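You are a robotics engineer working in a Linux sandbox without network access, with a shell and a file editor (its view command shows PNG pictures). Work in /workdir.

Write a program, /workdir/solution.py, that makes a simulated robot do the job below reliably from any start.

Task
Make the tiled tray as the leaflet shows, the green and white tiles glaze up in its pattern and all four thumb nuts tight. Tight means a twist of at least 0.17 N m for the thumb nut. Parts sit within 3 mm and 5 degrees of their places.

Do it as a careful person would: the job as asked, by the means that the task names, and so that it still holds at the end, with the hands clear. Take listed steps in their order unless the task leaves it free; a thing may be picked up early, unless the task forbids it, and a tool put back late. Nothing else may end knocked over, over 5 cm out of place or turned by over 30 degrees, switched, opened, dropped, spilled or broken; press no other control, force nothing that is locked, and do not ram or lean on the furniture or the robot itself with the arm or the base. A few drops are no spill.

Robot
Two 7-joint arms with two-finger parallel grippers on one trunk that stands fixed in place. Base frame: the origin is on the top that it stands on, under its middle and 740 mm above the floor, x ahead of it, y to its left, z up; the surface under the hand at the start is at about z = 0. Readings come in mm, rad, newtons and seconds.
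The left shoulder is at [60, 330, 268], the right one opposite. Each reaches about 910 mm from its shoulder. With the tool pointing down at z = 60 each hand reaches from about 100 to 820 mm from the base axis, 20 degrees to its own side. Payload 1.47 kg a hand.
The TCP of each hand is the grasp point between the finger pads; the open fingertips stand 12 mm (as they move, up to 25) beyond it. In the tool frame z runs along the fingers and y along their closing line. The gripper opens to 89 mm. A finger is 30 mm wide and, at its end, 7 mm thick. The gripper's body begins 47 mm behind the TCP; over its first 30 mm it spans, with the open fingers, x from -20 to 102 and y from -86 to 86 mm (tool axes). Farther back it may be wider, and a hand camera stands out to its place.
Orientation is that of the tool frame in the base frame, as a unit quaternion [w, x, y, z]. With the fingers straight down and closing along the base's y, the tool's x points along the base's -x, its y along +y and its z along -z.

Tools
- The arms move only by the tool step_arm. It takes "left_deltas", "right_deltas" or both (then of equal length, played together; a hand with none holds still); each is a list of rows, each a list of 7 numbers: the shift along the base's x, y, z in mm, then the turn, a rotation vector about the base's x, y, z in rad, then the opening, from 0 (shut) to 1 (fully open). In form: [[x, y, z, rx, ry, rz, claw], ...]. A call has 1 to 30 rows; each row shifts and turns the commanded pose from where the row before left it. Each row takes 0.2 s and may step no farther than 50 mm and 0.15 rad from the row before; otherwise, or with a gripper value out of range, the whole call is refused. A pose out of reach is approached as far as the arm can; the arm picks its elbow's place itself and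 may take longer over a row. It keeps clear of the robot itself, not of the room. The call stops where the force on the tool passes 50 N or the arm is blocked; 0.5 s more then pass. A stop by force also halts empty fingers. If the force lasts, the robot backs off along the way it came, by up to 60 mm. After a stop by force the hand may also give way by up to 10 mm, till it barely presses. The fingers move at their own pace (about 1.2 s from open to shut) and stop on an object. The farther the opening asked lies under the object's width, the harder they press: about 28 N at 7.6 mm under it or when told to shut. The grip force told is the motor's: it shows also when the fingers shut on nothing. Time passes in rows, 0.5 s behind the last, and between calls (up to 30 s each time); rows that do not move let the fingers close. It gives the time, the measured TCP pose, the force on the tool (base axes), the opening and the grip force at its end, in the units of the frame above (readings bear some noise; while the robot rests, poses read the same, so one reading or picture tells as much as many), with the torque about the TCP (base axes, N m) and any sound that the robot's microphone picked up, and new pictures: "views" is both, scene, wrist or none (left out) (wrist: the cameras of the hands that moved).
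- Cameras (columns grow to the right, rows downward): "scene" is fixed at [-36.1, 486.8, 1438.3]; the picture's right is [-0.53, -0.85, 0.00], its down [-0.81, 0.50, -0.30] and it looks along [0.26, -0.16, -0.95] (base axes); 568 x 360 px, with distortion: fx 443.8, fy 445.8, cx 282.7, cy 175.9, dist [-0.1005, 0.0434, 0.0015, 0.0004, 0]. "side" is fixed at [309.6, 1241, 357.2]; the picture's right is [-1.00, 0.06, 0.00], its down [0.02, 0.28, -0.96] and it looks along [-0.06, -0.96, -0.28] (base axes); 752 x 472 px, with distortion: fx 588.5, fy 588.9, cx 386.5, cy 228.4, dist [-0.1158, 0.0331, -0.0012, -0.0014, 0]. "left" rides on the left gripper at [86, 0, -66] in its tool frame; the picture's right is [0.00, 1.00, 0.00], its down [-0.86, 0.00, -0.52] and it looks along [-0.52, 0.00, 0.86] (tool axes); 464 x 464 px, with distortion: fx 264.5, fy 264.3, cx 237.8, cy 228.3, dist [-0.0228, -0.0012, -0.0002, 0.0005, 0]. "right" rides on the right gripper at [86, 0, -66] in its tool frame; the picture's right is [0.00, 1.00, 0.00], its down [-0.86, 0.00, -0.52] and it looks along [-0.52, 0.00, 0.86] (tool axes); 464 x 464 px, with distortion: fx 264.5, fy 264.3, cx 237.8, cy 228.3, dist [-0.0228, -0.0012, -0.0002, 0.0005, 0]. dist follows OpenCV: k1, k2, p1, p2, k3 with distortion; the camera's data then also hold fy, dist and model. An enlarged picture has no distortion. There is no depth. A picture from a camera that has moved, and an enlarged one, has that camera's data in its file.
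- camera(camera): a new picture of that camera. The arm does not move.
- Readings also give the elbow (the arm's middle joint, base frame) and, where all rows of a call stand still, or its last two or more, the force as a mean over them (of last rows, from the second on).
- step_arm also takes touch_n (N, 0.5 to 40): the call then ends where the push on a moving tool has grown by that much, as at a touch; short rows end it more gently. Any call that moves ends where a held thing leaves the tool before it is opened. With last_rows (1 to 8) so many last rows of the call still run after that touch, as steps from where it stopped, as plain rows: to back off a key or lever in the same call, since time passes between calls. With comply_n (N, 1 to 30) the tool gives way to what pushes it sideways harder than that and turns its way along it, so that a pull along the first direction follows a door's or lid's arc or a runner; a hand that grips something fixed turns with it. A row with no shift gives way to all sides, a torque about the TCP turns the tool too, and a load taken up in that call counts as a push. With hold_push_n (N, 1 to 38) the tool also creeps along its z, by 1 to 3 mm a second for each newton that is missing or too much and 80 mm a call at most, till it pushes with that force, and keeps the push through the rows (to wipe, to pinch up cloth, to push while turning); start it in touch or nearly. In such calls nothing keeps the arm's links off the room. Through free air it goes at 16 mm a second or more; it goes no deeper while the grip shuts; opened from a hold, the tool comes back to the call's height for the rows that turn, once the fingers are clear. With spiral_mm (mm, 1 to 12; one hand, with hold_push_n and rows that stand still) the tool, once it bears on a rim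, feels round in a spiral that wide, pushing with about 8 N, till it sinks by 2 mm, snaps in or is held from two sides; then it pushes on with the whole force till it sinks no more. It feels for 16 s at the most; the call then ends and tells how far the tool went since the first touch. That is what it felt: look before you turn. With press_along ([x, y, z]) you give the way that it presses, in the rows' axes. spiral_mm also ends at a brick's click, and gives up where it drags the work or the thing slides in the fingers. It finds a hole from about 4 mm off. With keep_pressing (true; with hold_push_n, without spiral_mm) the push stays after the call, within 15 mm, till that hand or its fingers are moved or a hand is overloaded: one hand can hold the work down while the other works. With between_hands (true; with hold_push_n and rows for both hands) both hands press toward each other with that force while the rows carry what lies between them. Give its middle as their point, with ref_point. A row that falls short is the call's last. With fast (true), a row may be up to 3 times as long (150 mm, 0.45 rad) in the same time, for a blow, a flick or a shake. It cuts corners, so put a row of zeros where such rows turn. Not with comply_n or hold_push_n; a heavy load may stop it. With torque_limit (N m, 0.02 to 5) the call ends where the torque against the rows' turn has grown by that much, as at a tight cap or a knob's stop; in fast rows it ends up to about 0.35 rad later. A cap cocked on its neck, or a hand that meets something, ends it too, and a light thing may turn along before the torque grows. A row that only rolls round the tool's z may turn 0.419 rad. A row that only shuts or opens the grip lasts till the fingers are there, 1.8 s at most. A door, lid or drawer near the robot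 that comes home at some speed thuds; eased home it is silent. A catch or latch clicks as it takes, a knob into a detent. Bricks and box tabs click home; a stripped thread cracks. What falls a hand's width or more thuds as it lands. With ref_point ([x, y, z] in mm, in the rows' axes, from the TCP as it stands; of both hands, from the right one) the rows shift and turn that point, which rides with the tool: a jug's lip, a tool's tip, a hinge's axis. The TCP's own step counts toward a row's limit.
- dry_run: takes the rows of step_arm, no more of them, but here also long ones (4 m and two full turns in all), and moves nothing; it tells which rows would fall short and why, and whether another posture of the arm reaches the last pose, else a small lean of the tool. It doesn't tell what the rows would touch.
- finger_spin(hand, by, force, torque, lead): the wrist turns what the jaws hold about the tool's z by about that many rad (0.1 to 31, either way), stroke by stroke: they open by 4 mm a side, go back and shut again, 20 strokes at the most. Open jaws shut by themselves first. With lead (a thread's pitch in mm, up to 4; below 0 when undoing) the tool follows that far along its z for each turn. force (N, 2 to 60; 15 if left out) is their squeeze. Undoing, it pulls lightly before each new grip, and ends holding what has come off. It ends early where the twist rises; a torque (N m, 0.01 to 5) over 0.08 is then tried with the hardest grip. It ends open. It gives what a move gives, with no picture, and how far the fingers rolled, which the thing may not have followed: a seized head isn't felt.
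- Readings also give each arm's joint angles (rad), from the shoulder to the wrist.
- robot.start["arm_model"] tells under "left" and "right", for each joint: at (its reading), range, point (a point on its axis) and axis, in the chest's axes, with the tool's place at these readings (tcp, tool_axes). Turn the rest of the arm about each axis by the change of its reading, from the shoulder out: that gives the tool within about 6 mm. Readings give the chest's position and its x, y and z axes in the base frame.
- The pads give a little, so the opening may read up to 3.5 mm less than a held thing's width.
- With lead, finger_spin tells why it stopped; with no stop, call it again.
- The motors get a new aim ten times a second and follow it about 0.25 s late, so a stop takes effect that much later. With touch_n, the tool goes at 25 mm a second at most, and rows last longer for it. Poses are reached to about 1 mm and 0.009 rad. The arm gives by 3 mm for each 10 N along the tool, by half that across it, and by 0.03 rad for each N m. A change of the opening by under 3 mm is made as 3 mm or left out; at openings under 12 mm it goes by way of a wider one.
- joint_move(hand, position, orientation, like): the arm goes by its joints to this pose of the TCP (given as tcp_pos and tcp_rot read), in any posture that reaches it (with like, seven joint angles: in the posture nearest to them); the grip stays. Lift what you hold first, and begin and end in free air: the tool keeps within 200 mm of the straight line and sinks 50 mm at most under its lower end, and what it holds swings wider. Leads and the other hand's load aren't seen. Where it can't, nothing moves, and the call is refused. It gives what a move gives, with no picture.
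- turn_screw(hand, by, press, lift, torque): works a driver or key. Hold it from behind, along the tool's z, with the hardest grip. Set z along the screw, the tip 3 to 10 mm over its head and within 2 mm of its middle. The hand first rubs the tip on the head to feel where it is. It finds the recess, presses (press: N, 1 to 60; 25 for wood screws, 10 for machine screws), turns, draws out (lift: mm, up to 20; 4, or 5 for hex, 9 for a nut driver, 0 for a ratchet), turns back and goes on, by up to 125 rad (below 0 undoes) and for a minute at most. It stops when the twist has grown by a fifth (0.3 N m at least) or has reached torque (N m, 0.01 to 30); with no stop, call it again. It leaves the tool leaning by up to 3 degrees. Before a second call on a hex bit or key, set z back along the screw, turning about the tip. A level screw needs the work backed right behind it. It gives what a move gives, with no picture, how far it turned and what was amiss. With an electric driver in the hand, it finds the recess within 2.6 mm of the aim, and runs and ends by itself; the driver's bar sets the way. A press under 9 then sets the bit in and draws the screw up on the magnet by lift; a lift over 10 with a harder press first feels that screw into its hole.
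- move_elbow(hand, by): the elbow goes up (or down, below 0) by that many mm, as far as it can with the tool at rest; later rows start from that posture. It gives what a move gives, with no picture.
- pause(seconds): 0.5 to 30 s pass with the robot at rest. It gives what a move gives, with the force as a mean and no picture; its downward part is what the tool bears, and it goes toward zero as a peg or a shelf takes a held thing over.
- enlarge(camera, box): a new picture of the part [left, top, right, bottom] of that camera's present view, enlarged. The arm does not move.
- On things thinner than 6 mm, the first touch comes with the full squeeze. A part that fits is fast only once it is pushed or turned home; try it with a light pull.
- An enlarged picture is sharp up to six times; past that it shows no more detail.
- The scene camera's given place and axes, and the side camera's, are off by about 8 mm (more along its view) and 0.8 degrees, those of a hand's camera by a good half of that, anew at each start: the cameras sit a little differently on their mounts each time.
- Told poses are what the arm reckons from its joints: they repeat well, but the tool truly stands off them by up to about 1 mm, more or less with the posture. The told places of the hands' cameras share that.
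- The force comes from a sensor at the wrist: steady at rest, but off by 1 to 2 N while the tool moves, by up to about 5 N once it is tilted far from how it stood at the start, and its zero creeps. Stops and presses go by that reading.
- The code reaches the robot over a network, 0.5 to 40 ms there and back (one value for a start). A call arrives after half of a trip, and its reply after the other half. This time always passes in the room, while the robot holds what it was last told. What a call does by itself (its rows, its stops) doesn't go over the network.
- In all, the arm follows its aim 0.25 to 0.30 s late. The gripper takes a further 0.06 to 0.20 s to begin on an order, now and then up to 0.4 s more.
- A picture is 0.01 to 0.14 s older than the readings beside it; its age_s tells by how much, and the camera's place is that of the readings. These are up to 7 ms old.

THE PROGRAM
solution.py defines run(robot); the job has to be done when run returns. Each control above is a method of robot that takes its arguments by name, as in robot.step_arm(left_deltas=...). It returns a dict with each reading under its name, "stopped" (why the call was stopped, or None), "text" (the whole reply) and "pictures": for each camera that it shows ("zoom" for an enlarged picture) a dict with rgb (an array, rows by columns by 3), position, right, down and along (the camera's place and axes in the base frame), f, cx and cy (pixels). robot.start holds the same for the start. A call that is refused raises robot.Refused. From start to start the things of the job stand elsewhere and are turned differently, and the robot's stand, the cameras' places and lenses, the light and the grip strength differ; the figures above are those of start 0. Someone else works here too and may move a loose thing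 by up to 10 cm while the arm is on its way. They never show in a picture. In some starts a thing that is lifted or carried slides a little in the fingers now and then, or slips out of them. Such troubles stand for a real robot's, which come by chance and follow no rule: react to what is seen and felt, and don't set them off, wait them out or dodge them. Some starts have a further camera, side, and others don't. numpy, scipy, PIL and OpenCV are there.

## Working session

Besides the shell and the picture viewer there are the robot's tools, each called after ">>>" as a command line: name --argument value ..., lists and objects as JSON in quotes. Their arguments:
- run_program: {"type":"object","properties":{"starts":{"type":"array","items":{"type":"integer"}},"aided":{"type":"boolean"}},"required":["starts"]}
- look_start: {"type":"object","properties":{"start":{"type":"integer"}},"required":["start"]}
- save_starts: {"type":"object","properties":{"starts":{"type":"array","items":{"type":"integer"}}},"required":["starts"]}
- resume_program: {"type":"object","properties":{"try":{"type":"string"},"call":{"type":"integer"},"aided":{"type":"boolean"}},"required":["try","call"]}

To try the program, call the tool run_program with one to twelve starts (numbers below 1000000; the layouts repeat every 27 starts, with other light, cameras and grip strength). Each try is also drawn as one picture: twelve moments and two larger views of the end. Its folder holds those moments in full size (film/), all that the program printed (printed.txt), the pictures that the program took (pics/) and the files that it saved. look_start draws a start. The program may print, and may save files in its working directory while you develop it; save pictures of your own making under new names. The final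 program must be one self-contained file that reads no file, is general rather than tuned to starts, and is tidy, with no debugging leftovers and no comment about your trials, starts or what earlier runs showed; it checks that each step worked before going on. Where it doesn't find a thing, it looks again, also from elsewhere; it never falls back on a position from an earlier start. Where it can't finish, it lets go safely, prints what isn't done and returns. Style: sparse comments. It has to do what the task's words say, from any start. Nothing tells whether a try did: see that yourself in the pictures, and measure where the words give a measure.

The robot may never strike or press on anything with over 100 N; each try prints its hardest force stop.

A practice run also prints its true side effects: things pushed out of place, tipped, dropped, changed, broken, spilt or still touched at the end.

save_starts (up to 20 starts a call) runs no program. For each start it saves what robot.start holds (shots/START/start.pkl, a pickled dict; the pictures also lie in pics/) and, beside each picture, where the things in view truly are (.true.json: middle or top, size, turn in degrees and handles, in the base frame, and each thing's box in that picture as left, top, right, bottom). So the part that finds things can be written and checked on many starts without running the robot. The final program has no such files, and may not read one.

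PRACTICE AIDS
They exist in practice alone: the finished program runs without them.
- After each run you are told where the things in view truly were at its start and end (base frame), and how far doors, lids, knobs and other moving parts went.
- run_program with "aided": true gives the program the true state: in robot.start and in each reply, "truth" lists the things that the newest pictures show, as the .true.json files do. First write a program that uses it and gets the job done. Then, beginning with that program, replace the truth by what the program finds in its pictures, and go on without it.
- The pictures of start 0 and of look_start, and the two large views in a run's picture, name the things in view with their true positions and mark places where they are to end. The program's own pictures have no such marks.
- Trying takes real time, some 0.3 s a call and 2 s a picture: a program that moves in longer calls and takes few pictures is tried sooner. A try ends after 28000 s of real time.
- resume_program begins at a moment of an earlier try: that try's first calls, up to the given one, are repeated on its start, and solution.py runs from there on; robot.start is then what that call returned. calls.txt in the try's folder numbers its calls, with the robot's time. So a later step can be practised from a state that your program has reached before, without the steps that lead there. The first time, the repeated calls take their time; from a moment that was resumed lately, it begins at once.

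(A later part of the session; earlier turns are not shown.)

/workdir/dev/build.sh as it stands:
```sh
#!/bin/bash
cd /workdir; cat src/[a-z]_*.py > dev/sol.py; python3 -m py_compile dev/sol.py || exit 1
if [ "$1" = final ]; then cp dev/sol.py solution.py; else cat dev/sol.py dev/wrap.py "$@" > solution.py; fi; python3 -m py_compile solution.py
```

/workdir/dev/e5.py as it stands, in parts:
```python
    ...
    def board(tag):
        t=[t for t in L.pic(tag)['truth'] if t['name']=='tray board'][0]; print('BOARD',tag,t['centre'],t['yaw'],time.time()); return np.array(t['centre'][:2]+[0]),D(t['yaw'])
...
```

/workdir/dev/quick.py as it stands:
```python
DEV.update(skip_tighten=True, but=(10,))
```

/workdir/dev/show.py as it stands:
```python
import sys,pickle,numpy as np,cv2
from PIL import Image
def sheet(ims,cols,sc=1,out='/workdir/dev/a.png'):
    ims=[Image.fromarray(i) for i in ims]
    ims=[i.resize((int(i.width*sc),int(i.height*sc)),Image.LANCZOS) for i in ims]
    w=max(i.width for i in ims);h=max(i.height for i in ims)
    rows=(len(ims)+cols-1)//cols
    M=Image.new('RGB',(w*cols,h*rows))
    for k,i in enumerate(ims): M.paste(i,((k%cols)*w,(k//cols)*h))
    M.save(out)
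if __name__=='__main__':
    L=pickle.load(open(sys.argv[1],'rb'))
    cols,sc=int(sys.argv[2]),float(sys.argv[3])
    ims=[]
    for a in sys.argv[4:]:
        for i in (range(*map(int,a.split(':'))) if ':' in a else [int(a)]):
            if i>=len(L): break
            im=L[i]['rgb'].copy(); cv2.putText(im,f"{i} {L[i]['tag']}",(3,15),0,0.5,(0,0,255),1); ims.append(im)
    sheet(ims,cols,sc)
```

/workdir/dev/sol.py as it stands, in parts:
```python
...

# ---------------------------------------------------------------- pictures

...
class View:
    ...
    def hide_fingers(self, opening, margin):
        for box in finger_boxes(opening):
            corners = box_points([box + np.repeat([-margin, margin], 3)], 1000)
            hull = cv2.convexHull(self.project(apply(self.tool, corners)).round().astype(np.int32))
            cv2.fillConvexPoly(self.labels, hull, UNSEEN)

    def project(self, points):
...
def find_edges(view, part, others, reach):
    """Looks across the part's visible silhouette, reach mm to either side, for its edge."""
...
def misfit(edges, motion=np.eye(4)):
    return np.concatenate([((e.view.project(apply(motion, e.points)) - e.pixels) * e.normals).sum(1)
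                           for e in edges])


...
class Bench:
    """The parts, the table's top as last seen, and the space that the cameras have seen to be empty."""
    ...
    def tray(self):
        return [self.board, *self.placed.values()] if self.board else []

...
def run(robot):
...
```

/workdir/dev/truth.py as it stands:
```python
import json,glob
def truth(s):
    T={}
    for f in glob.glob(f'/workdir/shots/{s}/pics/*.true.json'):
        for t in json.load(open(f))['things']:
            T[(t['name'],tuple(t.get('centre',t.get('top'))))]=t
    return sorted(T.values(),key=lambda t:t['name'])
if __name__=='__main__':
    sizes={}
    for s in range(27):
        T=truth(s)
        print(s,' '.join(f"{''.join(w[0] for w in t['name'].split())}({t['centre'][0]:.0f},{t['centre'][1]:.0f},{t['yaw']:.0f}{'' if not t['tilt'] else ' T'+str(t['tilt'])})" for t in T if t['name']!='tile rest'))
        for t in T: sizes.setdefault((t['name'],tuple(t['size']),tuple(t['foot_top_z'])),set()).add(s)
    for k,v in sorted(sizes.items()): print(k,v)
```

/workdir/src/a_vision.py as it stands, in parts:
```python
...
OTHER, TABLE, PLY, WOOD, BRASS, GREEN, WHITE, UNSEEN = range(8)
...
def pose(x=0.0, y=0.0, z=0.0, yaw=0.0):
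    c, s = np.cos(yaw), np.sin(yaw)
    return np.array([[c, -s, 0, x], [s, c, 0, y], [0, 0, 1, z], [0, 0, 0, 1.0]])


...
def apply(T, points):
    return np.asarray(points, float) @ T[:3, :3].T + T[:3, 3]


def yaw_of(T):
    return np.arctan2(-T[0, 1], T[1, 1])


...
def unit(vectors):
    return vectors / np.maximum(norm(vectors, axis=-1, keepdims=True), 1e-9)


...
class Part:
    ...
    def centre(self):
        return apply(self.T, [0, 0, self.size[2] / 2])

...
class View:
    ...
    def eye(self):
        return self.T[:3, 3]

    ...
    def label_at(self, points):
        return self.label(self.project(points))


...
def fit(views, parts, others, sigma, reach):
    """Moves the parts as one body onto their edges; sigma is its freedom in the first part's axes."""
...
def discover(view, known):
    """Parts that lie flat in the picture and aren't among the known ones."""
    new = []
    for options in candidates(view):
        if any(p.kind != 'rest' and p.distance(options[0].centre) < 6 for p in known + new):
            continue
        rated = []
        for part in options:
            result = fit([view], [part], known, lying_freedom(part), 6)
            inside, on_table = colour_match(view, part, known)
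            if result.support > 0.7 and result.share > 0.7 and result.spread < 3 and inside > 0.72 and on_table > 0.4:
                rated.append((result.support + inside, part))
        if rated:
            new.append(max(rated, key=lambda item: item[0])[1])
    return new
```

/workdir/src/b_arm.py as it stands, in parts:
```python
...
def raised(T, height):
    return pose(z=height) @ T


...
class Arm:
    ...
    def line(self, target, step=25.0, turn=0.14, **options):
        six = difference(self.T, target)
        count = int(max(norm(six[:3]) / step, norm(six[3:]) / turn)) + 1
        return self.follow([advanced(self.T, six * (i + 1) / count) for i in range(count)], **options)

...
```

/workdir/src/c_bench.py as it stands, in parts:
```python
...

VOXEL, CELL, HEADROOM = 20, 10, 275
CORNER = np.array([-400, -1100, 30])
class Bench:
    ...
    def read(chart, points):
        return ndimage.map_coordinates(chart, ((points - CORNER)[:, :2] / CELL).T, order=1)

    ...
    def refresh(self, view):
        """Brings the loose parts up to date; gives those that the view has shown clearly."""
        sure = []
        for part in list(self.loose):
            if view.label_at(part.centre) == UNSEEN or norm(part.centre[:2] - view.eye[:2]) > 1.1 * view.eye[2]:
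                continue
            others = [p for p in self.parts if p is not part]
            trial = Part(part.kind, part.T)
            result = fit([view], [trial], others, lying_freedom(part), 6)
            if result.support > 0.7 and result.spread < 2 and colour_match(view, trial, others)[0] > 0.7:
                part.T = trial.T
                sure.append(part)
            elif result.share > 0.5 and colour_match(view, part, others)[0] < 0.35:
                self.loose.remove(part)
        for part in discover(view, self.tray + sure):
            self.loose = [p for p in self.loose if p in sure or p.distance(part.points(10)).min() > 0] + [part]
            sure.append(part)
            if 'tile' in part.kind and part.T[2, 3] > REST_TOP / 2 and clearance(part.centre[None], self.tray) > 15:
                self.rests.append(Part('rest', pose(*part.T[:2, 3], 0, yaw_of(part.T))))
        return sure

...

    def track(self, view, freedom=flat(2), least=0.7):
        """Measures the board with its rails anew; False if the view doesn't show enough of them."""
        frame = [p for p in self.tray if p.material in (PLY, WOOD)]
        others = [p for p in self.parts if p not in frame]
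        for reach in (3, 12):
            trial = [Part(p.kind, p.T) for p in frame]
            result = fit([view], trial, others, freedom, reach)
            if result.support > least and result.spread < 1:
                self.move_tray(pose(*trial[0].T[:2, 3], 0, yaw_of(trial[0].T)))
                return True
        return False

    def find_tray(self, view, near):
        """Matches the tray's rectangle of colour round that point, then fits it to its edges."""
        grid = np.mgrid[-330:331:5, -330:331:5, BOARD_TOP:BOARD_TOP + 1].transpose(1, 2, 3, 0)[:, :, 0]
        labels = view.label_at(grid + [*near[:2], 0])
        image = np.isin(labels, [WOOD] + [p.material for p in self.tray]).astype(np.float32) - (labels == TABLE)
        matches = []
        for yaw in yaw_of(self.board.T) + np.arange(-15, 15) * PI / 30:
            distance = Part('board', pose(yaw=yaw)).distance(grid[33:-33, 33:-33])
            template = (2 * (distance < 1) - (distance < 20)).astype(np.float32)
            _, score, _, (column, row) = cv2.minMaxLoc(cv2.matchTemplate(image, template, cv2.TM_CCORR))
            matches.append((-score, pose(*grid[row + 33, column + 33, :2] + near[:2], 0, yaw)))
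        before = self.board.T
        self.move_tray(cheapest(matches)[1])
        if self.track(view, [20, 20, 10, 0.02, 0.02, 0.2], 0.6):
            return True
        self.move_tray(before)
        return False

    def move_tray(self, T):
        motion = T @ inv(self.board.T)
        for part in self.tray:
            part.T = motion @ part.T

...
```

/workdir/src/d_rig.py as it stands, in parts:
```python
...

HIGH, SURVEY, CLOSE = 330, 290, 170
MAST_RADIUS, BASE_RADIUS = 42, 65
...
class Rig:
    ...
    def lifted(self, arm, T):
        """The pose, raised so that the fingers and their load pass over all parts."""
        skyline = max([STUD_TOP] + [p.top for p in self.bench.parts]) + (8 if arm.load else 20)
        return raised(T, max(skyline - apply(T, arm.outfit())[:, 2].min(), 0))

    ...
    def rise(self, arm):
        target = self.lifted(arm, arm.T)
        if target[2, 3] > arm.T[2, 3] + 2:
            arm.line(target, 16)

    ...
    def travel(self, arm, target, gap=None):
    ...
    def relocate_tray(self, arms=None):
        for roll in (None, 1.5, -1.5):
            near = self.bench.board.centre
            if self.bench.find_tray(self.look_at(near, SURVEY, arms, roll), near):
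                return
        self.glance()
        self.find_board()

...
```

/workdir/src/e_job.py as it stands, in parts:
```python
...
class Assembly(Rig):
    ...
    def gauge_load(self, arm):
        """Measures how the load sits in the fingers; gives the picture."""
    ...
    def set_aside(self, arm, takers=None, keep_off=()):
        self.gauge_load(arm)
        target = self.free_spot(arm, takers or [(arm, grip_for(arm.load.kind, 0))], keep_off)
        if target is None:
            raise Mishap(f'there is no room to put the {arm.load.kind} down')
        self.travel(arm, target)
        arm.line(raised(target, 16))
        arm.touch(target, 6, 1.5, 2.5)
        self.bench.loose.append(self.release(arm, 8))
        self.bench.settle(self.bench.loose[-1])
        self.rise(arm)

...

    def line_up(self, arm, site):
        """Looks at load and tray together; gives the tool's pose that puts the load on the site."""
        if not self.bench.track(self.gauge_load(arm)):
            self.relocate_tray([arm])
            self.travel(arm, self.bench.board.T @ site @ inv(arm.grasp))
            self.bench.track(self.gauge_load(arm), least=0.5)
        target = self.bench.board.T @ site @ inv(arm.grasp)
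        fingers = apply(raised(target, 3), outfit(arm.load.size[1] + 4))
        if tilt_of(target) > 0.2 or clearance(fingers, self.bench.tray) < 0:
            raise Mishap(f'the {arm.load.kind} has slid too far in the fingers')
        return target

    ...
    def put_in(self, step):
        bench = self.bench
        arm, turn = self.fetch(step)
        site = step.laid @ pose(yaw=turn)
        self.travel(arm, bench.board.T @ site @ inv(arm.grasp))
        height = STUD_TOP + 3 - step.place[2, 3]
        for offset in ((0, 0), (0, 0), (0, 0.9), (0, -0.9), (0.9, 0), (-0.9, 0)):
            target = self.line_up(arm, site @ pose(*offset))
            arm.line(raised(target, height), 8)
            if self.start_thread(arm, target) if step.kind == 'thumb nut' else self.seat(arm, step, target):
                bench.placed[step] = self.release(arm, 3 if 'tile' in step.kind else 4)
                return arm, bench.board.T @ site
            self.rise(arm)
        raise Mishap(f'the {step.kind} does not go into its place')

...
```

```bash
cd /workdir && python3 - <<'E'
p='src/c_bench.py'; s=open(p).read()
s=s.replace("VOXEL, CELL, HEADROOM = 20, 10, 275","VOXEL, CELL, HEADROOM = 20, 10, 265")
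s=s.replace('''        sure = []
        for part in list(self.loose):
            if view.label_at(part.centre) == UNSEEN or norm(part.centre[:2] - view.eye[:2]) > 1.1 * view.eye[2]:
                continue
''','''        sure, far = [], []
        for part in list(self.loose):
            if view.label_at(part.centre) == UNSEEN or norm(part.centre[:2] - view.eye[:2]) > 1.1 * view.eye[2]:
                far.append(part)
                continue
''')
s=s.replace("discover(view, self.tray + sure)","discover(view, self.tray + sure + far)")
a=s.index("    def track(self"); b=s.index("    def find_tray")
s=s[:a]+'''    def track(self, view, freedom=(2, 2, 1, 0.002, 0.002, 0.01), reach=3, least=0.65):
        """Measures the board with its rails anew; False if their edges aren't about where they were."""
        frame = [p for p in self.tray if p.material in (PLY, WOOD)]
        trial = [Part(p.kind, p.T) for p in frame]
        result = fit([view], trial, [p for p in self.parts if p not in frame], freedom, reach)
        if result.support < least or result.spread > 3:
            return False
        self.move_tray(pose(*trial[0].T[:2, 3], 0, yaw_of(trial[0].T)))
        return True

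'''+s[b:]
s=s.replace("self.track(view, [20, 20, 10, 0.02, 0.02, 0.2], 0.6)","self.track(view, (20, 20, 10, 0.02, 0.02, 0.2), 12, 0.6)")
open(p,'w').write(s)
p='src/a_vision.py'; s=open(p).read()
s=s.replace('''            if result.support > 0.7 and result.share > 0.7 and result.spread < 3 and inside > 0.72 and on_table > 0.4:
''','''            ends = view.label_at(apply(part.T, [[side * (part.size[0] / 2 + 4), 0, 9] for side in (-1, 1)]))
            whole = result.share > 0.7 and result.spread < 3 and UNSEEN not in ends
            if whole and result.support > 0.7 and inside > 0.72 and on_table > 0.4:
''')
open(p,'w').write(s)
p='src/d_rig.py'; s=open(p).read()
s=s.replace("330, 290, 170","330, 300, 170")
open(p,'w').write(s)
p='src/e_job.py'; s=open(p).read()
a=s.index("    def line_up(self"); b=s.index("        target = self.bench.board.T @ site @ inv(arm.grasp)\n        fingers")
s=s[:a]+'''    def line_up(self, arm, site):
        """Looks at load and tray together; gives the tool's pose that puts the load on the site."""
        beside = pose(*-30 * unit(site[:2, 3])) @ site
        self.travel(arm, self.bench.board.T @ beside @ inv(arm.grasp))
        if not self.bench.track(self.gauge_load(arm)):
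            self.relocate_tray([arm])
            self.travel(arm, self.bench.board.T @ beside @ inv(arm.grasp))
            self.bench.track(self.gauge_load(arm), least=0.5)
'''+s[b:]
s=s.replace('''        self.travel(arm, bench.board.T @ site @ inv(arm.grasp))
        height''','''        height''')
s=s.replace('''            arm.line(raised(target, height), 8)
''','''            arm.line(self.lifted(arm, target), 10)
            arm.line(raised(target, height), 4)
''')
s=s.replace('''bench.board.T @ site
            self.rise(arm)
''','''bench.board.T @ site
''')
s=s.replace('''        self.bench.track(self.gauge_load(arm))
        return arm.load.top''','''        self.gauge_load(arm)
        return arm.load.top''')
open(p,'w').write(s)
E
sed -n '/put_in S4/,/inspect/p' /tmp/fake13.txt | cut -c1-170 | head -24; dev/build.sh dev/quick.py; cd dev; echo "DEV.update(skip_tighten=True, steps=5)" > /tmp/q5.py; ./build.sh /tmp/q5.py; python3 -m cProfile -s cumtime fake.py 0 | head -40 | cut -c1-130
```

```text
 157  252  put_in S4
 157  252   pick L gt(426.6,242.5,14.5|-178.1) G(44 t0 g67) 0
 157  252    go L (382.6,241.0,109.6|-178.1) r335 roll0.3 rows26 risk 0.17 max 1.33 q3 0.00
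 161  261    touch (380.7,242.7,37.1|-178.0) 0 -> -0.00 F[0. 0. 0.] dev[ 0.  0.  0. -0.] open67.0
 163  263   go L (373.3,12.9,70.1|103.9) r446 roll-0.5 rows15 risk 0.00 max 0.27 q3 0.00
 165  266   gauge_load L -> view ['0.92/0.79/0.07'] grasp(-43.9,-0.1,-25.0|-0.0 t0.5) err[0.3 0.5 0.1]-0.1
 165  266   track view -> True ['0.98/0.08/0.71'] b(356.8,-133.1,0.0|-76.1) err[-0.2 -0.1]-0.1
 167  273   touch (372.9,12.5,35.4|104.0 t0.5) 2.50 -> 0.98 F[0. 0. 0.] dev[ 0.  0.  0. -0.] open48.6
 168  273   gauge_load L -> view ['1.00/0.79/0.07'] grasp(-43.9,-0.1,-25.1|0.0 t0.5) err[0.2 0.5 0.1]-0.0
 168  273   track view -> False ['0.51/0.07/1.47', '0.51/0.07/1.50'] b(356.8,-133.1,0.0|-76.1) err[-0.2 -0.1]-0.1
 169  273  drag gt(383.6,-29.9,10.0|104.0) [ 10.4 -41.7]
 170  274   go L (383.6,-29.9,79.2|104.0) r484 roll-0.5 rows1 risk 0.31 max 0.31 q3 0.00
 173  278   touch (383.6,-29.9,44.4|104.0) 4 -> 0.67 F[0. 0. 0.] dev[ 0.  0.  0. -0.] open18.0
 176  284  inspect
0 sim 256 real 19 cpu 20 placed 5 tight 0 []
         8339986 function calls (8319418 primitive calls) in 19.782 seconds

   Ordered by: cumulative time

   ncalls  tottime  percall  cumtime  percall filename:lineno(function)
    396/1    0.006    0.000   19.785   19.785 {built-in method builtins.exec}
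        1    0.000    0.000   19.785   19.785 fake.py:1(<module>)
        1    0.000    0.000   18.968   18.968 solution.py:1533(run)
        1    0.000    0.000   18.967   18.967 solution.py:1418(run)
        6    0.000    0.000   18.954    3.159 solution.py:1392(insist)
   103/21    0.007    0.000   14.830    0.706 solution.py:1469(g)
        5    0.000    0.000   10.706    2.141 solution.py:1362(build)
       32    0.001    0.000    8.671    0.271 solution.py:906(study)
        1    0.000    0.000    8.248    8.248 solution.py:972(survey)
       32    0.000    0.000    7.294    0.228 solution.py:1505(refresh)
       32    0.003    0.000    7.289    0.228 solution.py:695(refresh)
        5    0.000    0.000    6.524    1.305 solution.py:1351(true_up)
       32    0.002    0.000    6.097    0.191 solution.py:433(discover)
        8    0.001    0.000    6.041    0.755 solution.py:1326(inspect)
      144    0.003    0.000    5.214    0.036 solution.py:416(candidates)
      449    0.244    0.001    5.207    0.012 solution.py:403(blobs)
    25900    3.718    0.000    4.388    0.000 solution.py:232(project)
       42    0.001    0.000    4.107    0.098 solution.py:885(travel)
        2    0.001    0.000    4.068    2.034 solution.py:947(calibrate)
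    12441    0.315    0.000    4.057    0.000 solution.py:809(risk)
      856    0.070    0.000    3.863    0.005 solution.py:245(label_at)
        5    0.000    0.000    3.609    0.722 solution.py:1281(put_in)
      162    0.003    0.000    3.559    0.022 solution.py:1482(fit)
      162    0.026    0.000    3.556    0.022 solution.py:344(fit)
        1    0.001    0.001    3.510    3.510 solution.py:960(take_stock)
       28    0.021    0.001    3.403    0.122 solution.py:894(look_at)
       52    0.002    0.000    3.246    0.062 solution.py:1514(route)
       52    0.003    0.000    3.126    0.060 solution.py:837(route)
      652    0.012    0.000    3.028    0.005 solution.py:849(rating)
        5    0.000    0.000    2.440    0.488 solution.py:1219(fetch)
       57    0.018    0.000    1.994    0.035 __init__.py:1(<module>)
        5    0.000    0.000    1.958    0.392 solution.py:1097(pick)
    12888    0.128    0.000    1.954    0.000 solution.py:538(skeleton)
      609    0.233    0.000    1.953    0.003 solution.py:324(solve)
```

```bash
cd /workdir && dev/build.sh dev/quick.py; cp solution.py /tmp/sol_a.py; (cd dev; timeout 500 python3 fake.py 5 & timeout 500 python3 fake.py 9; wait)
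```

```text
9 sim 2248 real 216 cpu 212 placed 14 tight 4 ['883:the green tile is not at the height that was expected', '1291:the green tile is not at the height that was expected', '1405:the green tile is not at the height that was expected']
5 The tray is not finished: a green tile does not slide to its place. Still to be fitted: thumb nut, thumb nut, thumb nut, thumb nut.
sim 3246 real 362 cpu 360 placed 10 tight 0 ['298:the white tile is not at the height that was expected', '392:the green tile is no longer where it was', '816:the white tile is not at the height that was expected', '990:the fingers missed the green tile', '1004:the fingers missed the green tile', '1098:the short rail is no longer where it was', '1160:the green tile is not at the height that was expected', '1669:the green tile is not at the 
```

```bash
cd /workdir && grep -E "pick|drag|set_aside|put_in|mount" /tmp/fake5.txt | head -32 | cut -c1-120; sed -n '/put_in S4/,/put_in S5/p' /tmp/fake9.txt | grep -v " go \|new\|gone" | cut -c1-170 | head -30
```

```text
  17   14   mount [-0.3  0.5  1.5  2.   0.8  1.1] 1.00 b(253.0,343.0,0.0|10.0) err[ 0. -0.]-0.0
  30   34   mount [ 0.2  0.1  1.4  0.9 -0.2  1.5] 1.00 b(252.9,342.8,0.0|9.9) err[-0.1 -0.2]-0.1
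  43   62   pick L tn(221.0,119.5,0.0|89.9) G(0 t0 g40) 0.52
  49   68   set_aside L None [b(260.4,297.8,0.0|9.9) b(267.9,252.8,0.0|9.9) b(275.4,207.8,0.0|9.9) b(282.9,162.8,0.0|9.9
  55   76   pick R tn(395.1,119.4,0.0|86.5) G(-11 t26 g40) 4.19
  62   91   set_aside R None [b(260.4,297.8,0.0|9.9) b(267.9,252.8,0.0|9.9) b(275.4,207.8,0.0|9.9) b(282.9,162.8,0.0|9.9
  68   98   pick R lr(85.5,187.7,0.4|1.9) G(44 t14 g36) 0
  75  107   set_aside R None [b(260.4,297.8,0.0|9.9) b(267.9,252.8,0.0|9.9) b(275.4,207.8,0.0|9.9) b(282.9,162.8,0.0|9.9
  81  117  drag b(252.9,342.8,0.0|9.9) [  30 -180]
  92  145   pick R tn(281.8,41.7,0.1|66.6) G(0 t0 g40) 3.67
  99  155   set_aside R None []
 105  162  put_in S0
 105  162   pick L lr(109.5,-110.9,0.0|61.9) G(-25 t0 g36) 3.14
 124  197  put_in S1
 124  197   pick R lr(436.0,-157.0,0.4|80.0) G(-25 t0 g36) 3.14
 142  228  put_in S2
 142  228   pick L wt(33.4,666.5,15.2|26.9) G(-20 t0 g67) 3.14
 159  253  put_in S3
 159  253   pick L wt(338.1,623.3,18.9|167.9) G(20 t0 g67) 0
 175  276  drag wt(305.2,189.5,10.0|100.0) [-1.3  3.2]
 186  291  drag wt(303.1,195.6,10.0|100.1) [ 1.3 -3.7]
 199  310  put_in S4
 199  310    pick L gt(69.9,595.3,14.6|26.9) G(0 t0 g67) 3.14
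 205  319    set_aside L [[R G(44 t0 g67)]] []
 213  335   pick R gt(290.0,-170.0,0.0|87.0) G(-44 t0 g67) 3.14
 228  363  drag gt(184.0,196.5,10.0|9.8) [40.   7.5]
 237  375  drag wt(261.6,136.7,10.0|100.2) [ 1.  -3.1]
 245  384  drag wt(261.6,139.1,10.0|99.7) [ 0.9 -5.9]
 253  392  drag wt(261.3,139.2,10.0|99.9) [ 1.  -6.1]
 261  401  drag wt(261.3,139.1,10.0|99.9) [ 1.1 -6. ]
 269  409  drag wt(261.4,139.1,10.0|99.9) [ 1. -6.]
 277  417  drag wt(261.3,139.1,10.0|99.9) [ 1. -6.]
 133  185  put_in S4
 133  185   pick L gt(357.6,92.6,14.8|112.0) G(-44 t0 g67) 0
 138  194    touch (376.9,50.0,37.1|112.0) 0 -> -0.00 F[0. 0. 0.] dev[ 0.  0.  0. -0.] open67.0
 143  201   gauge_load L -> view ['1.00/0.72/0.53'] grasp(43.8,0.0,-24.8|0.0) err[-1.5  0.2  0.3]0.0
 143  201   track view -> True ['1.00/0.20/0.22'] b(457.8,-159.0,0.0|-1.1) err[-0.2  0. ]-0.1
 146  208   touch (321.3,-105.6,34.9|-1.1) 2.50 -> 0.98 F[0. 0. 0.] dev[ 0.  0.  0. -0.] open48.6
 147  208   gauge_load L -> view ['1.00/0.70/0.56'] grasp(46.0,-0.4,-26.5|-0.0 t0.9) err[ 0.7 -0.3 -1.4]-0.0
 148  209  drag gt(367.3,-106.9,10.0|-1.1) [40.8 -0.3]
 153  217   touch (367.3,-106.9,44.4|88.9) 4 -> -0.00 F[0. 0. 0.] dev[0. 0. 0. 0.] open18.0
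 156  222  inspect
 159  228   track view -> True ['1.00/0.61/0.09'] b(458.0,-158.9,0.0|-1.1) err[-0.   0.1]-0.1
 159  228   confirm view lr(456.4,-245.1,9.8|178.9) -> True ['1.00/0.84/0.25'] rel(-0.0,-86.2,9.8|180.0) err[-0.1  0.3 -0.2]-0.1
 159  228   confirm view lr(459.7,-72.7,9.8|178.9) -> True ['1.00/0.57/0.25'] rel(0.0,86.2,9.8|180.0) err[-0.1 -0.1 -0.2]-0.1
 159  228   confirm view wt(431.7,-182.5,10.0|89.2) -> True ['1.00/0.65/0.32'] rel(-25.8,-24.1,10.0|90.2) err[-0.1  0.1  0. ]0.2
 159  228   confirm view wt(483.9,-134.7,10.0|89.4) -> True ['1.00/0.84/0.24'] rel(25.5,24.7,10.0|90.4) err[ 0.2 -0.6  0. ]0.4
 159  228   confirm view gt(407.1,-108.4,10.0|-1.2) -> True ['1.00/0.65/0.50'] rel(-51.8,49.5,10.0|-0.1) err[-0.2 -1.6  0. ]-0.1
 159  228  drag gt(407.1,-108.4,10.0|-1.2) [1.2 1.4]
 162  232   touch (407.1,-108.4,44.4|178.8) 4 -> 0.67 F[0. 0. 0.] dev[ 0.  0.  0. -0.] open18.0
 165  235  inspect
 167  236   track view -> True ['1.00/0.61/0.09'] b(458.0,-158.9,0.0|-1.1) err[0.  0.1]-0.1
 167  236   confirm view lr(456.4,-245.1,9.8|178.9) -> True ['1.00/0.83/0.24'] rel(-0.0,-86.2,9.8|180.0) err[-0.1  0.3 -0.2]-0.1
 167  236   confirm view lr(459.7,-72.7,9.8|178.9) -> True ['1.00/0.57/0.24'] rel(0.0,86.2,9.8|180.0) err[-0.1 -0.1 -0.2]-0.1
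 167  236   confirm view wt(431.9,-182.5,10.0|88.9) -> True ['1.00/0.65/0.32'] rel(-25.7,-24.1,10.0|90.0) err[-0.  0.  0.]-0.0
 167  236   confirm view wt(483.9,-134.7,10.0|89.5) -> True ['1.00/0.84/0.24'] rel(25.4,24.7,10.0|90.6) err[ 0.2 -0.6  0. ]0.5
 167  236   confirm view gt(408.6,-108.5,10.0|-1.1) -> True ['0.69/0.63/0.50'] rel(-50.3,49.4,10.0|-0.0) err[ 0.1 -3.1  0. ]-0.0
 167  236  put_in S5
```

>>> run_program --starts '[13,1,4]' --aided true

```text
start 13: the program ran to its end; ended at 1313 s after 829 calls; force stops 0; side effects: none; picture: runs/013_start13/film.png
truly, at the start (base frame, mm): tray board middle [357.0, -133.0, 19.0], turned 104.0 degrees; long rail middle [199.0, -352.0, 10.0], turned 88.0 degrees; short rail middle [514.0, -534.0, 10.0], turned 90.0 degrees; long rail middle [241.0, -453.0, 10.0], turned -91.0 degrees; short rail middle [391.0, -637.0, 10.0], turned 55.0 degrees; white tile middle [428.0, 162.0, 17.0], turned 2.0 degrees; white tile middle [229.0, 247.0, 17.0], turned 4.0 degrees; green tile middle [240.0, 83.0, 17.0], turned 4.0 degrees; green tile middle [235.0, 165.0, 17.0], turned 4.0 degrees; green tile middle [431.0, 80.0, 17.0], turned 2.0 degrees; green tile middle [425.0, 244.0, 17.0], turned 2.0 degrees; thumb nut middle [519.0, -157.0, 8.0], turned -63.0 degrees; thumb nut middle [511.0, -234.0, 8.0], turned 109.0 degrees; thumb nut middle [152.0, -337.0, 8.0], turned 116.0 degrees; thumb nut middle [423.0, -345.0, 8.0], turned -17.0 degrees; leaflet middle [668.0, -146.0, 133.0], turned -88.0 degrees
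truly, at the end (base frame, mm): tray board middle [356.0, -134.0, 19.0], turned 103.0 degrees; long rail middle [271.0, -153.0, 20.0], turned 103.0 degrees; short rail middle [379.0, 341.0, 10.0], turned 72.0 degrees; long rail middle [439.0, -114.0, 20.0], turned 103.0 degrees; short rail middle [391.0, -637.0, 10.0], turned 55.0 degrees; white tile middle [325.0, -114.0, 15.0], turned 13.0 degrees; white tile middle [387.0, -153.0, 15.0], turned 13.0 degrees; green tile middle [398.0, -202.0, 15.0], turned 13.0 degrees; green tile middle [313.0, -65.0, 15.0], turned 13.0 degrees; green tile middle [318.0, -195.0, 15.0], turned 104.0 degrees; green tile middle [393.0, -72.0, 15.0], turned -77.0 degrees; thumb nut middle [519.0, -157.0, 8.0], turned -63.0 degrees; thumb nut middle [511.0, -234.0, 8.0], turned 109.0 degrees; thumb nut middle [152.0, -337.0, 8.0], turned 116.0 degrees; thumb nut middle [423.0, -345.0, 8.0], turned -17.0 degrees; tile rest middle [428.0, 162.0, 6.0], turned -88.0 degrees
The tray is not finished: the short rail does not go into its place. Still to be fitted: short rail, short rail, thumb nut, thumb nut, thumb nut, thumb nut.
sim 1312 real 1319 cpu 70 placed 8 tight 0 ['251:the part slipped out of the fingers', '397:the short rail does not go into its place', '453:the short rail does not go into its place', '511:the short rail does not go into its place', '567:the short rail does not go into its place', '643:the short rail does not go into its place', '703:the short rail does not go into its place', '760:the short rail does not go into its place', '820:the shor

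start 1: the program ran to its end; ended at 2637 s after 1579 calls; force stops 0; side effects: none; picture: runs/013_start1/film.png
truly, at the start (base frame, mm): tray board middle [400.0, 311.0, 19.0], turned -78.0 degrees; long rail middle [108.0, -84.0, 10.0], turned -98.0 degrees; short rail middle [182.0, 258.0, 10.0], turned 80.0 degrees; long rail middle [292.0, -40.0, 10.0], turned -72.0 degrees; short rail middle [649.0, -40.0, 10.0], turned -55.0 degrees; white tile middle [411.0, 639.0, 17.0], turned 6.0 degrees; white tile middle [171.0, 697.0, 17.0], turned 18.0 degrees; green tile middle [223.0, 541.0, 17.0], turned 18.0 degrees; green tile middle [197.0, 619.0, 17.0], turned 18.0 degrees; green tile middle [420.0, 557.0, 17.0], turned 6.0 degrees; green tile middle [403.0, 721.0, 17.0], turned 6.0 degrees; thumb nut middle [127.0, 188.0, 8.0], turned -170.0 degrees; thumb nut middle [493.0, 46.0, 8.0], turned 147.0 degrees; thumb nut middle [450.0, 63.0, 8.0], turned -84.0 degrees; thumb nut middle [305.0, 128.0, 8.0], turned -109.0 degrees; tile rest middle [197.0, 619.0, 6.0], turned -72.0 degrees
truly, at the end (base frame, mm): tray board middle [387.0, 261.0, 19.0], turned -82.0 degrees; long rail middle [473.0, 272.0, 20.0], turned -82.0 degrees; short rail middle [371.0, 371.0, 20.0], turned -172.0 degrees; long rail middle [302.0, 249.0, 20.0], turned -82.0 degrees; short rail middle [403.0, 151.0, 20.0], turned -172.0 degrees; white tile middle [416.0, 239.0, 15.0], turned 8.0 degrees; white tile middle [360.0, 284.0, 15.0], turned 8.0 degrees; green tile middle [432.0, 318.0, 15.0], turned -82.0 degrees; green tile middle [346.0, 203.0, 15.0], turned 98.0 degrees; green tile middle [351.0, 333.0, 15.0], turned 7.0 degrees; green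 tile middle [423.0, 189.0, 15.0], turned 8.0 degrees; thumb nut middle [318.0, 139.0, 43.0], turned 86.0 degrees; thumb nut middle [287.0, 358.0, 43.0], turned 101.0 degrees; thumb nut middle [488.0, 163.0, 38.0], turned -80.0 degrees; thumb nut middle [284.0, 359.0, 59.0], turned -125.0 degrees; leaflet middle [615.0, 153.0, 133.0], turned -90.0 degrees
The tray is not finished: the right hand did not get to its aim. Still to be fitted: thumb nut, thumb nut.
sim 2637 real 2632 cpu 210 placed 12 tight 2 ['171:the long rail does not go into its place', '240:the long rail does not go into its place', '430:the green tile is not at the height that was expected', '450:the green tile is no longer where it was', '659:the short rail does not go into its place', '728:the short rail does not go into its place', '791:the short rail does not go into its place', '852:the short rail does not go into its place'

start 4: the program ran to its end; ended at 1120 s after 653 calls; force stops 0; side effects: none; picture: runs/013_start4/film.png
truly, at the start (base frame, mm): tray board middle [285.0, 187.0, 19.0], turned -76.0 degrees; long rail middle [241.0, -120.0, 10.0], turned -92.0 degrees; short rail middle [325.0, -96.0, 10.0], turned -89.0 degrees; long rail middle [287.0, -100.0, 10.0], turned -90.0 degrees; short rail middle [386.0, -123.0, 10.0], turned -87.0 degrees; white tile middle [424.0, 508.0, 17.0], turned 11.0 degrees; white tile middle [256.0, 583.0, 17.0], turned 8.0 degrees; green tile middle [279.0, 421.0, 17.0], turned 8.0 degrees; green tile middle [268.0, 502.0, 17.0], turned 8.0 degrees; green tile middle [439.0, 427.0, 17.0], turned 11.0 degrees; green tile middle [408.0, 588.0, 17.0], turned 11.0 degrees; thumb nut middle [169.0, -30.0, 8.0],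 turned -165.0 degrees; thumb nut middle [460.0, -166.0, 8.0], turned -15.0 degrees; thumb nut middle [530.0, -71.0, 8.0], turned -8.0 degrees; thumb nut middle [478.0, 48.0, 8.0], turned -54.0 degrees; tile rest middle [424.0, 508.0, 6.0], turned -79.0 degrees
truly, at the end (base frame, mm): tray board middle [359.0, 181.0, 19.0], turned -77.0 degrees; long rail middle [443.0, 200.0, 20.0], turned -77.0 degrees; short rail middle [326.0, -97.0, 10.0], turned -89.0 degrees; long rail middle [276.0, 161.0, 20.0], turned 103.0 degrees; short rail middle [386.0, -123.0, 10.0], turned -87.0 degrees; white tile middle [329.0, 200.0, 15.0], turned -167.0 degrees; white tile middle [256.0, 583.0, 17.0], turned 8.0 degrees; green tile middle [279.0, 421.0, 17.0], turned 8.0 degrees; green tile middle [268.0, 502.0, 17.0], turned 8.0 degrees; green tile middle [439.0, 427.0, 17.0], turned 11.0 degrees; green tile middle [408.0, 588.0, 17.0], turned 11.0 degrees; thumb nut middle [169.0, -30.0, 8.0], turned -165.0 degrees; thumb nut middle [460.0, -166.0, 8.0], turned -15.0 degrees; thumb nut middle [530.0, -71.0, 8.0], turned -8.0 degrees; thumb nut middle [478.0, 48.0, 8.0], turned -54.0 degrees; leaflet middle [643.0, 236.0, 133.0], turned -86.0 degrees
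The tray is not finished: no white tile was found. Still to be fitted: white tile, green tile, green tile, green tile, green tile, short rail, short rail, thumb nut, thumb nut, thumb nut, thumb nut.
sim 1120 real 1092 cpu 157 placed 3 tight 0 ['57:the short rail is no longer where it was', '79:the fingers found no room beside the long rail', '113:the fingers found no room beside the long rail', '136:the fingers found no room beside the long rail', '199:the long rail does not go into its place', '331:no white tile was found', '377:no white tile was found', '420:no white tile was found', '469:no white tile was found', '516:no white tile
```

```bash
cd /workdir && f=runs/013_start13/out.txt; grep -E "mount|raise_elbow|new|STOP|KEY" $f | head -30 | cut -c1-140; sed -n '/put_in S0/,/put_in S2/p' $f | grep -v " go \|new\|gone" | cut -c1-160; sed -n '/put_in S8/,/MISHAP/p' $f | grep -v " go \|new\|gone" | cut -c1-160 | head -26
```

```text
   8   12    KEY left hand out of reach, approached as far as the arm can row 1
   8   12   raise_elbow -> None [ 0.4  0.   0.7  1.8 -0.   1.3 -2.4]
  13   17    KEY left hand out of reach, approached as far as the arm can row 1
  13   17   raise_elbow -> None [ 0.5  0.1  0.7  1.7 -0.1  1.3 -1.9]
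  16   22    KEY left hand out of reach, approached as far as the arm can row 1
  16   22   raise_elbow -> None [ 0.8  0.6  0.4  1.  -0.2  1.6 -0.1]
  21   28   mount [ 1.9 -2.2  5.   2.8 -3.3 -1. ] 0.97 b(357.4,-133.8,0.0|-76.4) err[ 0.4 -0.8]-0.4
  21   28   + new tn(518.3,-158.4,-0.0|-179.5) err[-0.7 -1.4 -0. ]
  21   28   + new tn(151.3,-338.0,-0.0|95.9) err[-0.7 -1.  -0. ]
  21   28   + new tn(422.1,-345.8,-0.0|-177.1) err[-0.9 -0.8 -0. ]
  21   28   + new wt(431.5,164.4,9.2|2.1) err[ 3.5  2.4 -3.3]0.1
  21   28   + new gt(241.2,86.6,6.7|3.7) err[ 1.2  3.6 -5.8]-0.3
  21   28   + new tn(512.2,-235.9,-0.0|41.7) err[ 1.2 -1.9 -0. ]
  21   28   + new lr(198.1,-353.1,0.1|88.0) err[-0.9 -1.1  0.1]-0.0
  31   50   mount [-2.1  0.1  6.3  4.  -0.5  3.4] 0.72 b(357.2,-133.8,0.0|-76.6) err[ 0.2 -0.8]-0.6
  31   50   + new gt(436.1,81.7,7.8|-178.2) err[ 5.1  1.7 -4.7]-0.2
  31   50   + new gt(233.8,88.4,2.3|3.6) err[ -6.2   5.4 -10.2]-0.4
  31   50   + new gt(434.4,84.6,6.6|-178.3) err[ 3.4  4.6 -5.9]-0.3
  40   67  + new gt(428.9,88.3,5.0|-178.2) err[-2.1  8.3 -7.5]-0.2
  51   94   KEY right hand out of reach, approached as far as the arm can row 1
  51   94  raise_elbow -> None [-0.6  0.6  0.3  1.  -0.2  1.6 -2.3]
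  54   99   KEY left hand out of reach, approached as far as the arm can row 1
  54   99  raise_elbow -> None [ 0.3 -0.8  0.2  2.5  0.1  1.5 -0.6]
  55   99  + new wt(228.6,247.7,8.9|3.6) err[-0.4  0.7 -3.6]-0.4
  55   99  + new gt(428.6,245.5,5.0|2.0) err[ 3.6  1.5 -7.5]0.0
  55   99  + new gt(233.6,164.9,7.3|3.7) err[-1.4 -0.1 -5.2]-0.3
  58  107      KEY left hand out of reach, approached as far as the arm can row 1
  58  107     raise_elbow -> None [ 1.   0.5  0.4  1.9 -0.2  0.5 -0.2]
  66  117      KEY left hand out of reach, approached as far as the arm can row 1
  66  117     raise_elbow -> None [ 0.9 -0.4  0.5  3.   0.7  0.3 -0.8]
  55   99  put_in S0
  55   99   move_aside lr(198.0,-352.6,0.1|87.8) [[L G(-25 t0 g36)]]
  55   99    pick L lr(198.0,-352.6,0.1|87.8) G(83 t14 g36) 0
  58  107      KEY left hand out of reach, approached as far as the arm can row 1
  58  107     raise_elbow -> None [ 1.   0.5  0.4  1.9 -0.2  0.5 -0.2]
  61  111     touch (201.9,-270.5,30.6|88.1 t14.3) 0 -> -0.32 F[ 0.1 -1.   0.5] dev[ 0.5 -0.1 -0.3 -1.9] open35.9
  63  113    set_aside L [[L G(-25 t0 g36)]] []
  64  113     gauge_load L -> view ['0.64/0.41/2.51'] grasp(-73.0,-0.2,-49.4|0.0 t14.6) err[ 0.1 -1.   0.2]-0.1
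  66  117      KEY left hand out of reach, approached as far as the arm can row 1
  66  117     raise_elbow -> None [ 0.9 -0.4  0.5  3.   0.7  0.3 -0.8]
  68  121     touch (142.6,33.1,29.4|88.1 t14.6) 6 -> 0.41 F[ 0.2 -1.1  0.9] dev[ 0.4 -0.4  0.  -2.2] open18.1
  70  124   pick L lr(140.1,-51.5,0.0|87.9) G(-25 t0 g36) 0
  72  126     KEY left hand out of reach, approached as far as the arm can row 1
  72  126    raise_elbow -> None [ 0.6  0.   0.7  2.4 -0.   0.7 -0.2]
  75  130    touch (139.0,-76.6,31.4|87.9) 0 -> 0.70 F[ 0.1 -0.6  0.7] dev[ 0.6 -0.1  0.7 -2.6] open37.4
  79  136    KEY left hand out of reach, approached as far as the arm can row 1
  79  136   raise_elbow -> None [ 0.9  0.5  0.3  1.9 -0.2  0.8 -0.1]
  80  136   gauge_load L -> view ['0.98/0.66/0.12'] grasp(25.5,-0.4,-31.7|-0.1) err[ 0.7 -0.7  0.1]0.2
  80  136   track view -> True ['1.00/0.43/0.14'] b(357.3,-134.4,0.0|-76.4) err[ 0.3 -1.4]-0.4
  83  145   touch (279.2,-179.5,41.7|103.7) 2.50 -> 0.15 F[-0.1 -0.5  0.2] dev[ 0.4 -0.2  0.   3.1] open18.1
  84  145   gauge_load L -> view ['0.91/0.66/0.12'] grasp(25.7,-0.4,-31.1|-0.2) err[ 0.4 -1.2  0.4]-0.3
  85  146  inspect
  88  151    KEY left hand out of reach, approached as far as the arm can row 1
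  88  151   raise_elbow -> None [ 0.6  0.4  0.5  1.8 -0.2  1.  -1.3]
  89  151   track view -> True ['1.00/0.98/0.14'] b(355.9,-134.0,0.0|-76.4) err[-1.1 -1. ]-0.4
  89  151   confirm view lr(272.4,-154.5,10.7|103.8) -> True ['1.00/0.98/0.34'] rel(0.2,-86.0,10.7|-179.9) err[-0.6 -0.5  0.7]-0.2
  89  151  put_in S1
  91  155    KEY right hand out of reach, approached as far as the arm can row 1
  91  155   raise_elbow -> None [-0.9 -0.8  0.2  2.5  0.2  1.4 -0.2]
  92  155   pick R lr(241.8,-454.5,0.1|88.4) G(-25 t0 g36) 0
  96  162    touch (241.0,-478.7,31.4|88.5) 0 -> -0.80 F[-0.5 -0.2  0.3] dev[ 0.1  0.9 -0.8 -1.6] open36.3
 101  175    KEY right hand out of reach, approached as far as the arm can row 1
 101  175   raise_elbow -> None [-0.4  0.1  1.   2.4 -0.2  0.6 -1.1]
 102  175   gauge_load R -> view ['1.00/0.65/0.12'] grasp(24.2,-0.6,-30.3|-0.4) err[0.  1.5 0.4]-0.6
 102  175   track view -> True ['1.00/0.34/0.14'] b(356.6,-131.9,0.0|-76.6) err[-0.4  1.1]-0.6
 105  184   touch (435.2,-88.3,40.3|-76.2) 2.50 -> 0.36 F[ 0.  -0.3  0.1] dev[-0.1  0.5  0.   2.2] open18.1
 106  184   gauge_load R -> view ['0.98/0.66/0.12'] grasp(24.2,-0.7,-30.1|-0.4) err[-0.1  0.4  0.5]-0.6
 107  185  inspect
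 110  189    KEY right hand out of reach, approached as far as the arm can row 1
 110  189   raise_elbow -> None [ 0.5 -0.3  0.1  2.5  0.   0.9 -1.2]
 111  189   track view -> True ['0.99/0.78/0.08'] b(356.9,-132.8,0.0|-76.6) err[-0.1  0.2]-0.6
 111  189   confirm view lr(273.3,-153.0,10.7|103.5) -> True ['0.99/0.98/0.26'] rel(0.2,-86.0,10.7|-179.9) err[0.3 1.  0.7]-0.5
 111  189   confirm view lr(440.8,-112.5,10.6|-76.5) -> True ['1.00/0.96/0.27'] rel(-0.4,86.3,10.6|0.1) err[-0.2 -0.5  0.6]-0.5
 111  189  put_in S2
 337  569  put_in S8
 337  569   move_aside sr(513.7,-536.0,-0.2|89.3) [[R G(0 t0 g36)]]
 337  569    pick R sr(513.7,-536.0,-0.2|89.3) G(-6 t14 g36) 3.14
 339  575      KEY right hand out of reach, approached as far as the arm can row 1
 339  575     raise_elbow -> None [ 0.1  0.2 -0.4  2.2 -0.2  0.7 -1.7]
 342  579     touch (514.3,-526.8,35.6|-90.8 t14.3) 0 -> -0.44 F[-0.7 -0.1  0.1] dev[-0.6 -0.6 -0.3  3.3] open36.3
 344  581    set_aside R [[R G(0 t0 g36)]] []
 345  581     gauge_load R -> view ['0.86/0.49/0.10'] grasp(-3.5,-0.5,-35.4|-0.3 t13.8) err[ 0.2  0.7 -0.4]0.2
 348  588     touch (590.5,-495.0,35.2|-90.4 t13.8) 6 -> -0.05 F[-0.4 -0.1  0.5] dev[-1.  -0.9  0.1  1.8] open18.1
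 350  591   pick R sr(588.9,-502.0,0.0|-90.7) G(0 t0 g36) 0
 354  596    touch (589.5,-502.2,36.4|-90.6) 0 -> 0.30 F[-0.1 -0.4  0.4] dev[-0.6 -0.2  0.3 -0.1] open37.4
 358  603   gauge_load R -> view ['0.97/0.53/0.08'] grasp(-0.6,-0.5,-36.0|-0.4 t0.3) err[0.9 0.7 0.5]-0.7
 358  603   track view -> True ['0.98/0.23/0.16'] b(358.0,-132.9,0.0|-76.6) err[1.  0.1]-0.6
 362  611   touch (383.5,-241.7,46.0|-166.2 t0.3) 2.50 -> 16.07 F[-0.6  0.  -0.3] dev[-1.  -0.3  0.  -2.5] open18.1
 365  612   gauge_load R -> view ['0.96/0.53/0.08'] grasp(-0.6,-0.5,-36.0|-0.4 t0.3) err[ 1.2 -0.2  1.1]-0.2
 365  612   track view -> True ['0.98/0.22/0.17'] b(357.6,-133.7,0.0|-76.8) err[ 0.6 -0.7]-0.8
 369  620   touch (382.8,-242.6,46.0|-166.3 t0.3) 2.50 -> 17.80 F[ 0.  -0.6  0.5] dev[-0.7 -0.8  0.   0.3] open18.1
 372  621   gauge_load R -> view ['0.97/0.53/0.08'] grasp(-0.7,-0.5,-36.0|-0.4 t0.4) err[0.4 0.6 0.7]-0.6
 372  621   track view -> True ['0.96/0.22/0.16'] b(357.5,-133.3,0.0|-76.8) err[ 0.5 -0.3]-0.8
 376  628   touch (382.8,-243.1,46.0|-166.4 t0.4) 2.50 -> 17.72 F[-0.6 -0.4  0.5] dev[-1.3 -0.2  0.   3.8] open18.1
 379  630   gauge_load R -> view ['0.97/0.53/0.08'] grasp(-0.7,-0.5,-35.8|-0.4 t0.5) err[0.7 0.4 0.4]-0.6
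 379  630   track view -> True ['0.94/0.22/0.16'] b(357.4,-133.6,0.0|-76.8) err[ 0.4 -0.6]-0.8
 383  636   touch (382.4,-241.7,45.8|-166.4 t0.5) 2.50 -> 17.74 F[-0.6 -0.4  0.7] dev[-1.1 -0.8  0.   2.8] open18.1
 386  638   gauge_load R -> view ['0.96/0.53/0.08'] grasp(-0.7,-0.5,-35.9|-0.4 t0.4) err[ 1.1 -0.1  0.9]-0.6
 386  638   track view -> True ['0.98/0.22/0.16'] b(357.5,-133.7,0.0|-76.7) err[ 0.5 -0.7]-0.7
 390  645   touch (381.9,-242.8,45.9|-166.4 t0.4) 2.50 -> 17.76 F[ 0.  -0.5  0.6] dev[-0.9 -0.2  0.   2.4] open18.1
```

```bash
cd /workdir && cat > dev/tv.py <<'E'
import sys,pickle,time,glob
from sol import *
from show import sheet
np.set_printoptions(precision=2,suppress=True,linewidth=200)
PAL=np.array([[0,0,0],[200,140,150],[240,220,150],[170,100,40],[255,255,0],[0,140,0],[255,255,255],[60,60,160]],np.uint8)
def draw(v,parts,others=(),sc=2,lab=False,tag=''):
    im=cv2.resize(PAL[v.labels] if lab else v.rgb.clip(0,255).astype(np.uint8),None,fx=sc,fy=sc,interpolation=cv2.INTER_CUBIC)
    for p in parts:
        e=find_edges(v,p,[*parts,*others,*([v.load] if v.load else [])],1.2)
        if not len(e.points): continue
        r=misfit([e]); sl=np.maximum(1.3,.6*v.focal[0]/norm(e.points-v.eye,axis=1))
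        for q,f in zip(v.project(e.points),e.found&(abs(r)<sl)):
            cv2.circle(im,tuple(int(a) for a in ((q+.5)*sc*4-2)),5,(0,0,255) if f else (255,0,0),-1,cv2.LINE_AA,2)
    cv2.putText(im,str(tag),(3,18),0,.6,(0,0,255),2)
    return im
def six(T): return np.r_[T[:3,3],np.degrees(Rotation.from_matrix(T[:3,:3]).as_euler('xyz'))]
@lru_cache(2)
def load(run): return pickle.load(open(f'/workdir/runs/{run.replace("_","_start")}/rec.pkl','rb'))
def snap(run,i):
    _,rec,snaps=load(run); s=snaps[i]; r=rec[i-1][2]
    v=View(r['pictures'][s['name']],s['error'],s['table']); v.tool=v.told@inv(s['mount']); v.hide_fingers(s['opening'],1.5)
    v.load=s['load'] and Part(*s['load']); v.truth=r.get('truth'); b=Bench(); tray=[Part(*p) for p in s['tray']]
    if tray: b.board,b.placed=tray[0],dict(enumerate(tray[1:]))
    L=[Part(*p) for p in s['loose']]; b.loose=[p for p in L if p.kind!='rest']; b.rests=[p for p in L if p.kind=='rest']
    return v,b
if __name__=='__main__':
    # tv.py cols scale run:i[flags] ...   flags: l labels, n no marks, t track first
    ims=[]
    for a in sys.argv[3:]:
        if ':' in a: run,a=a.split(':')
        i=int(a.rstrip('lnt')); v,b=snap(run,i)
        if 't' in a: print(a,b.track(v))
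        ims.append(draw(v,[] if 'n' in a else b.tray+b.loose+([v.load] if v.load else []),sc=float(sys.argv[2]),lab='l' in a,tag=run+':'+a))
    sheet(ims,int(sys.argv[1]))
E
grep -m8 -A0 "gauge_load" <(sed -n '/put_in S8/,$p' runs/013_start13/out.txt) | cut -c1-20
```

```text
 345  581     gauge_
--
 358  603   gauge_lo
--
 365  612   gauge_lo
--
 372  621   gauge_lo
--
 379  630   gauge_lo
--
 386  638   gauge_lo
--
 393  647   gauge_lo
--
 399  656    gauge_l
```

```bash
cd /workdir/dev && python3 tv.py 2 2 013_13:358t 365n 80t 337t
```

```text
358t True
80t True
337t True
```

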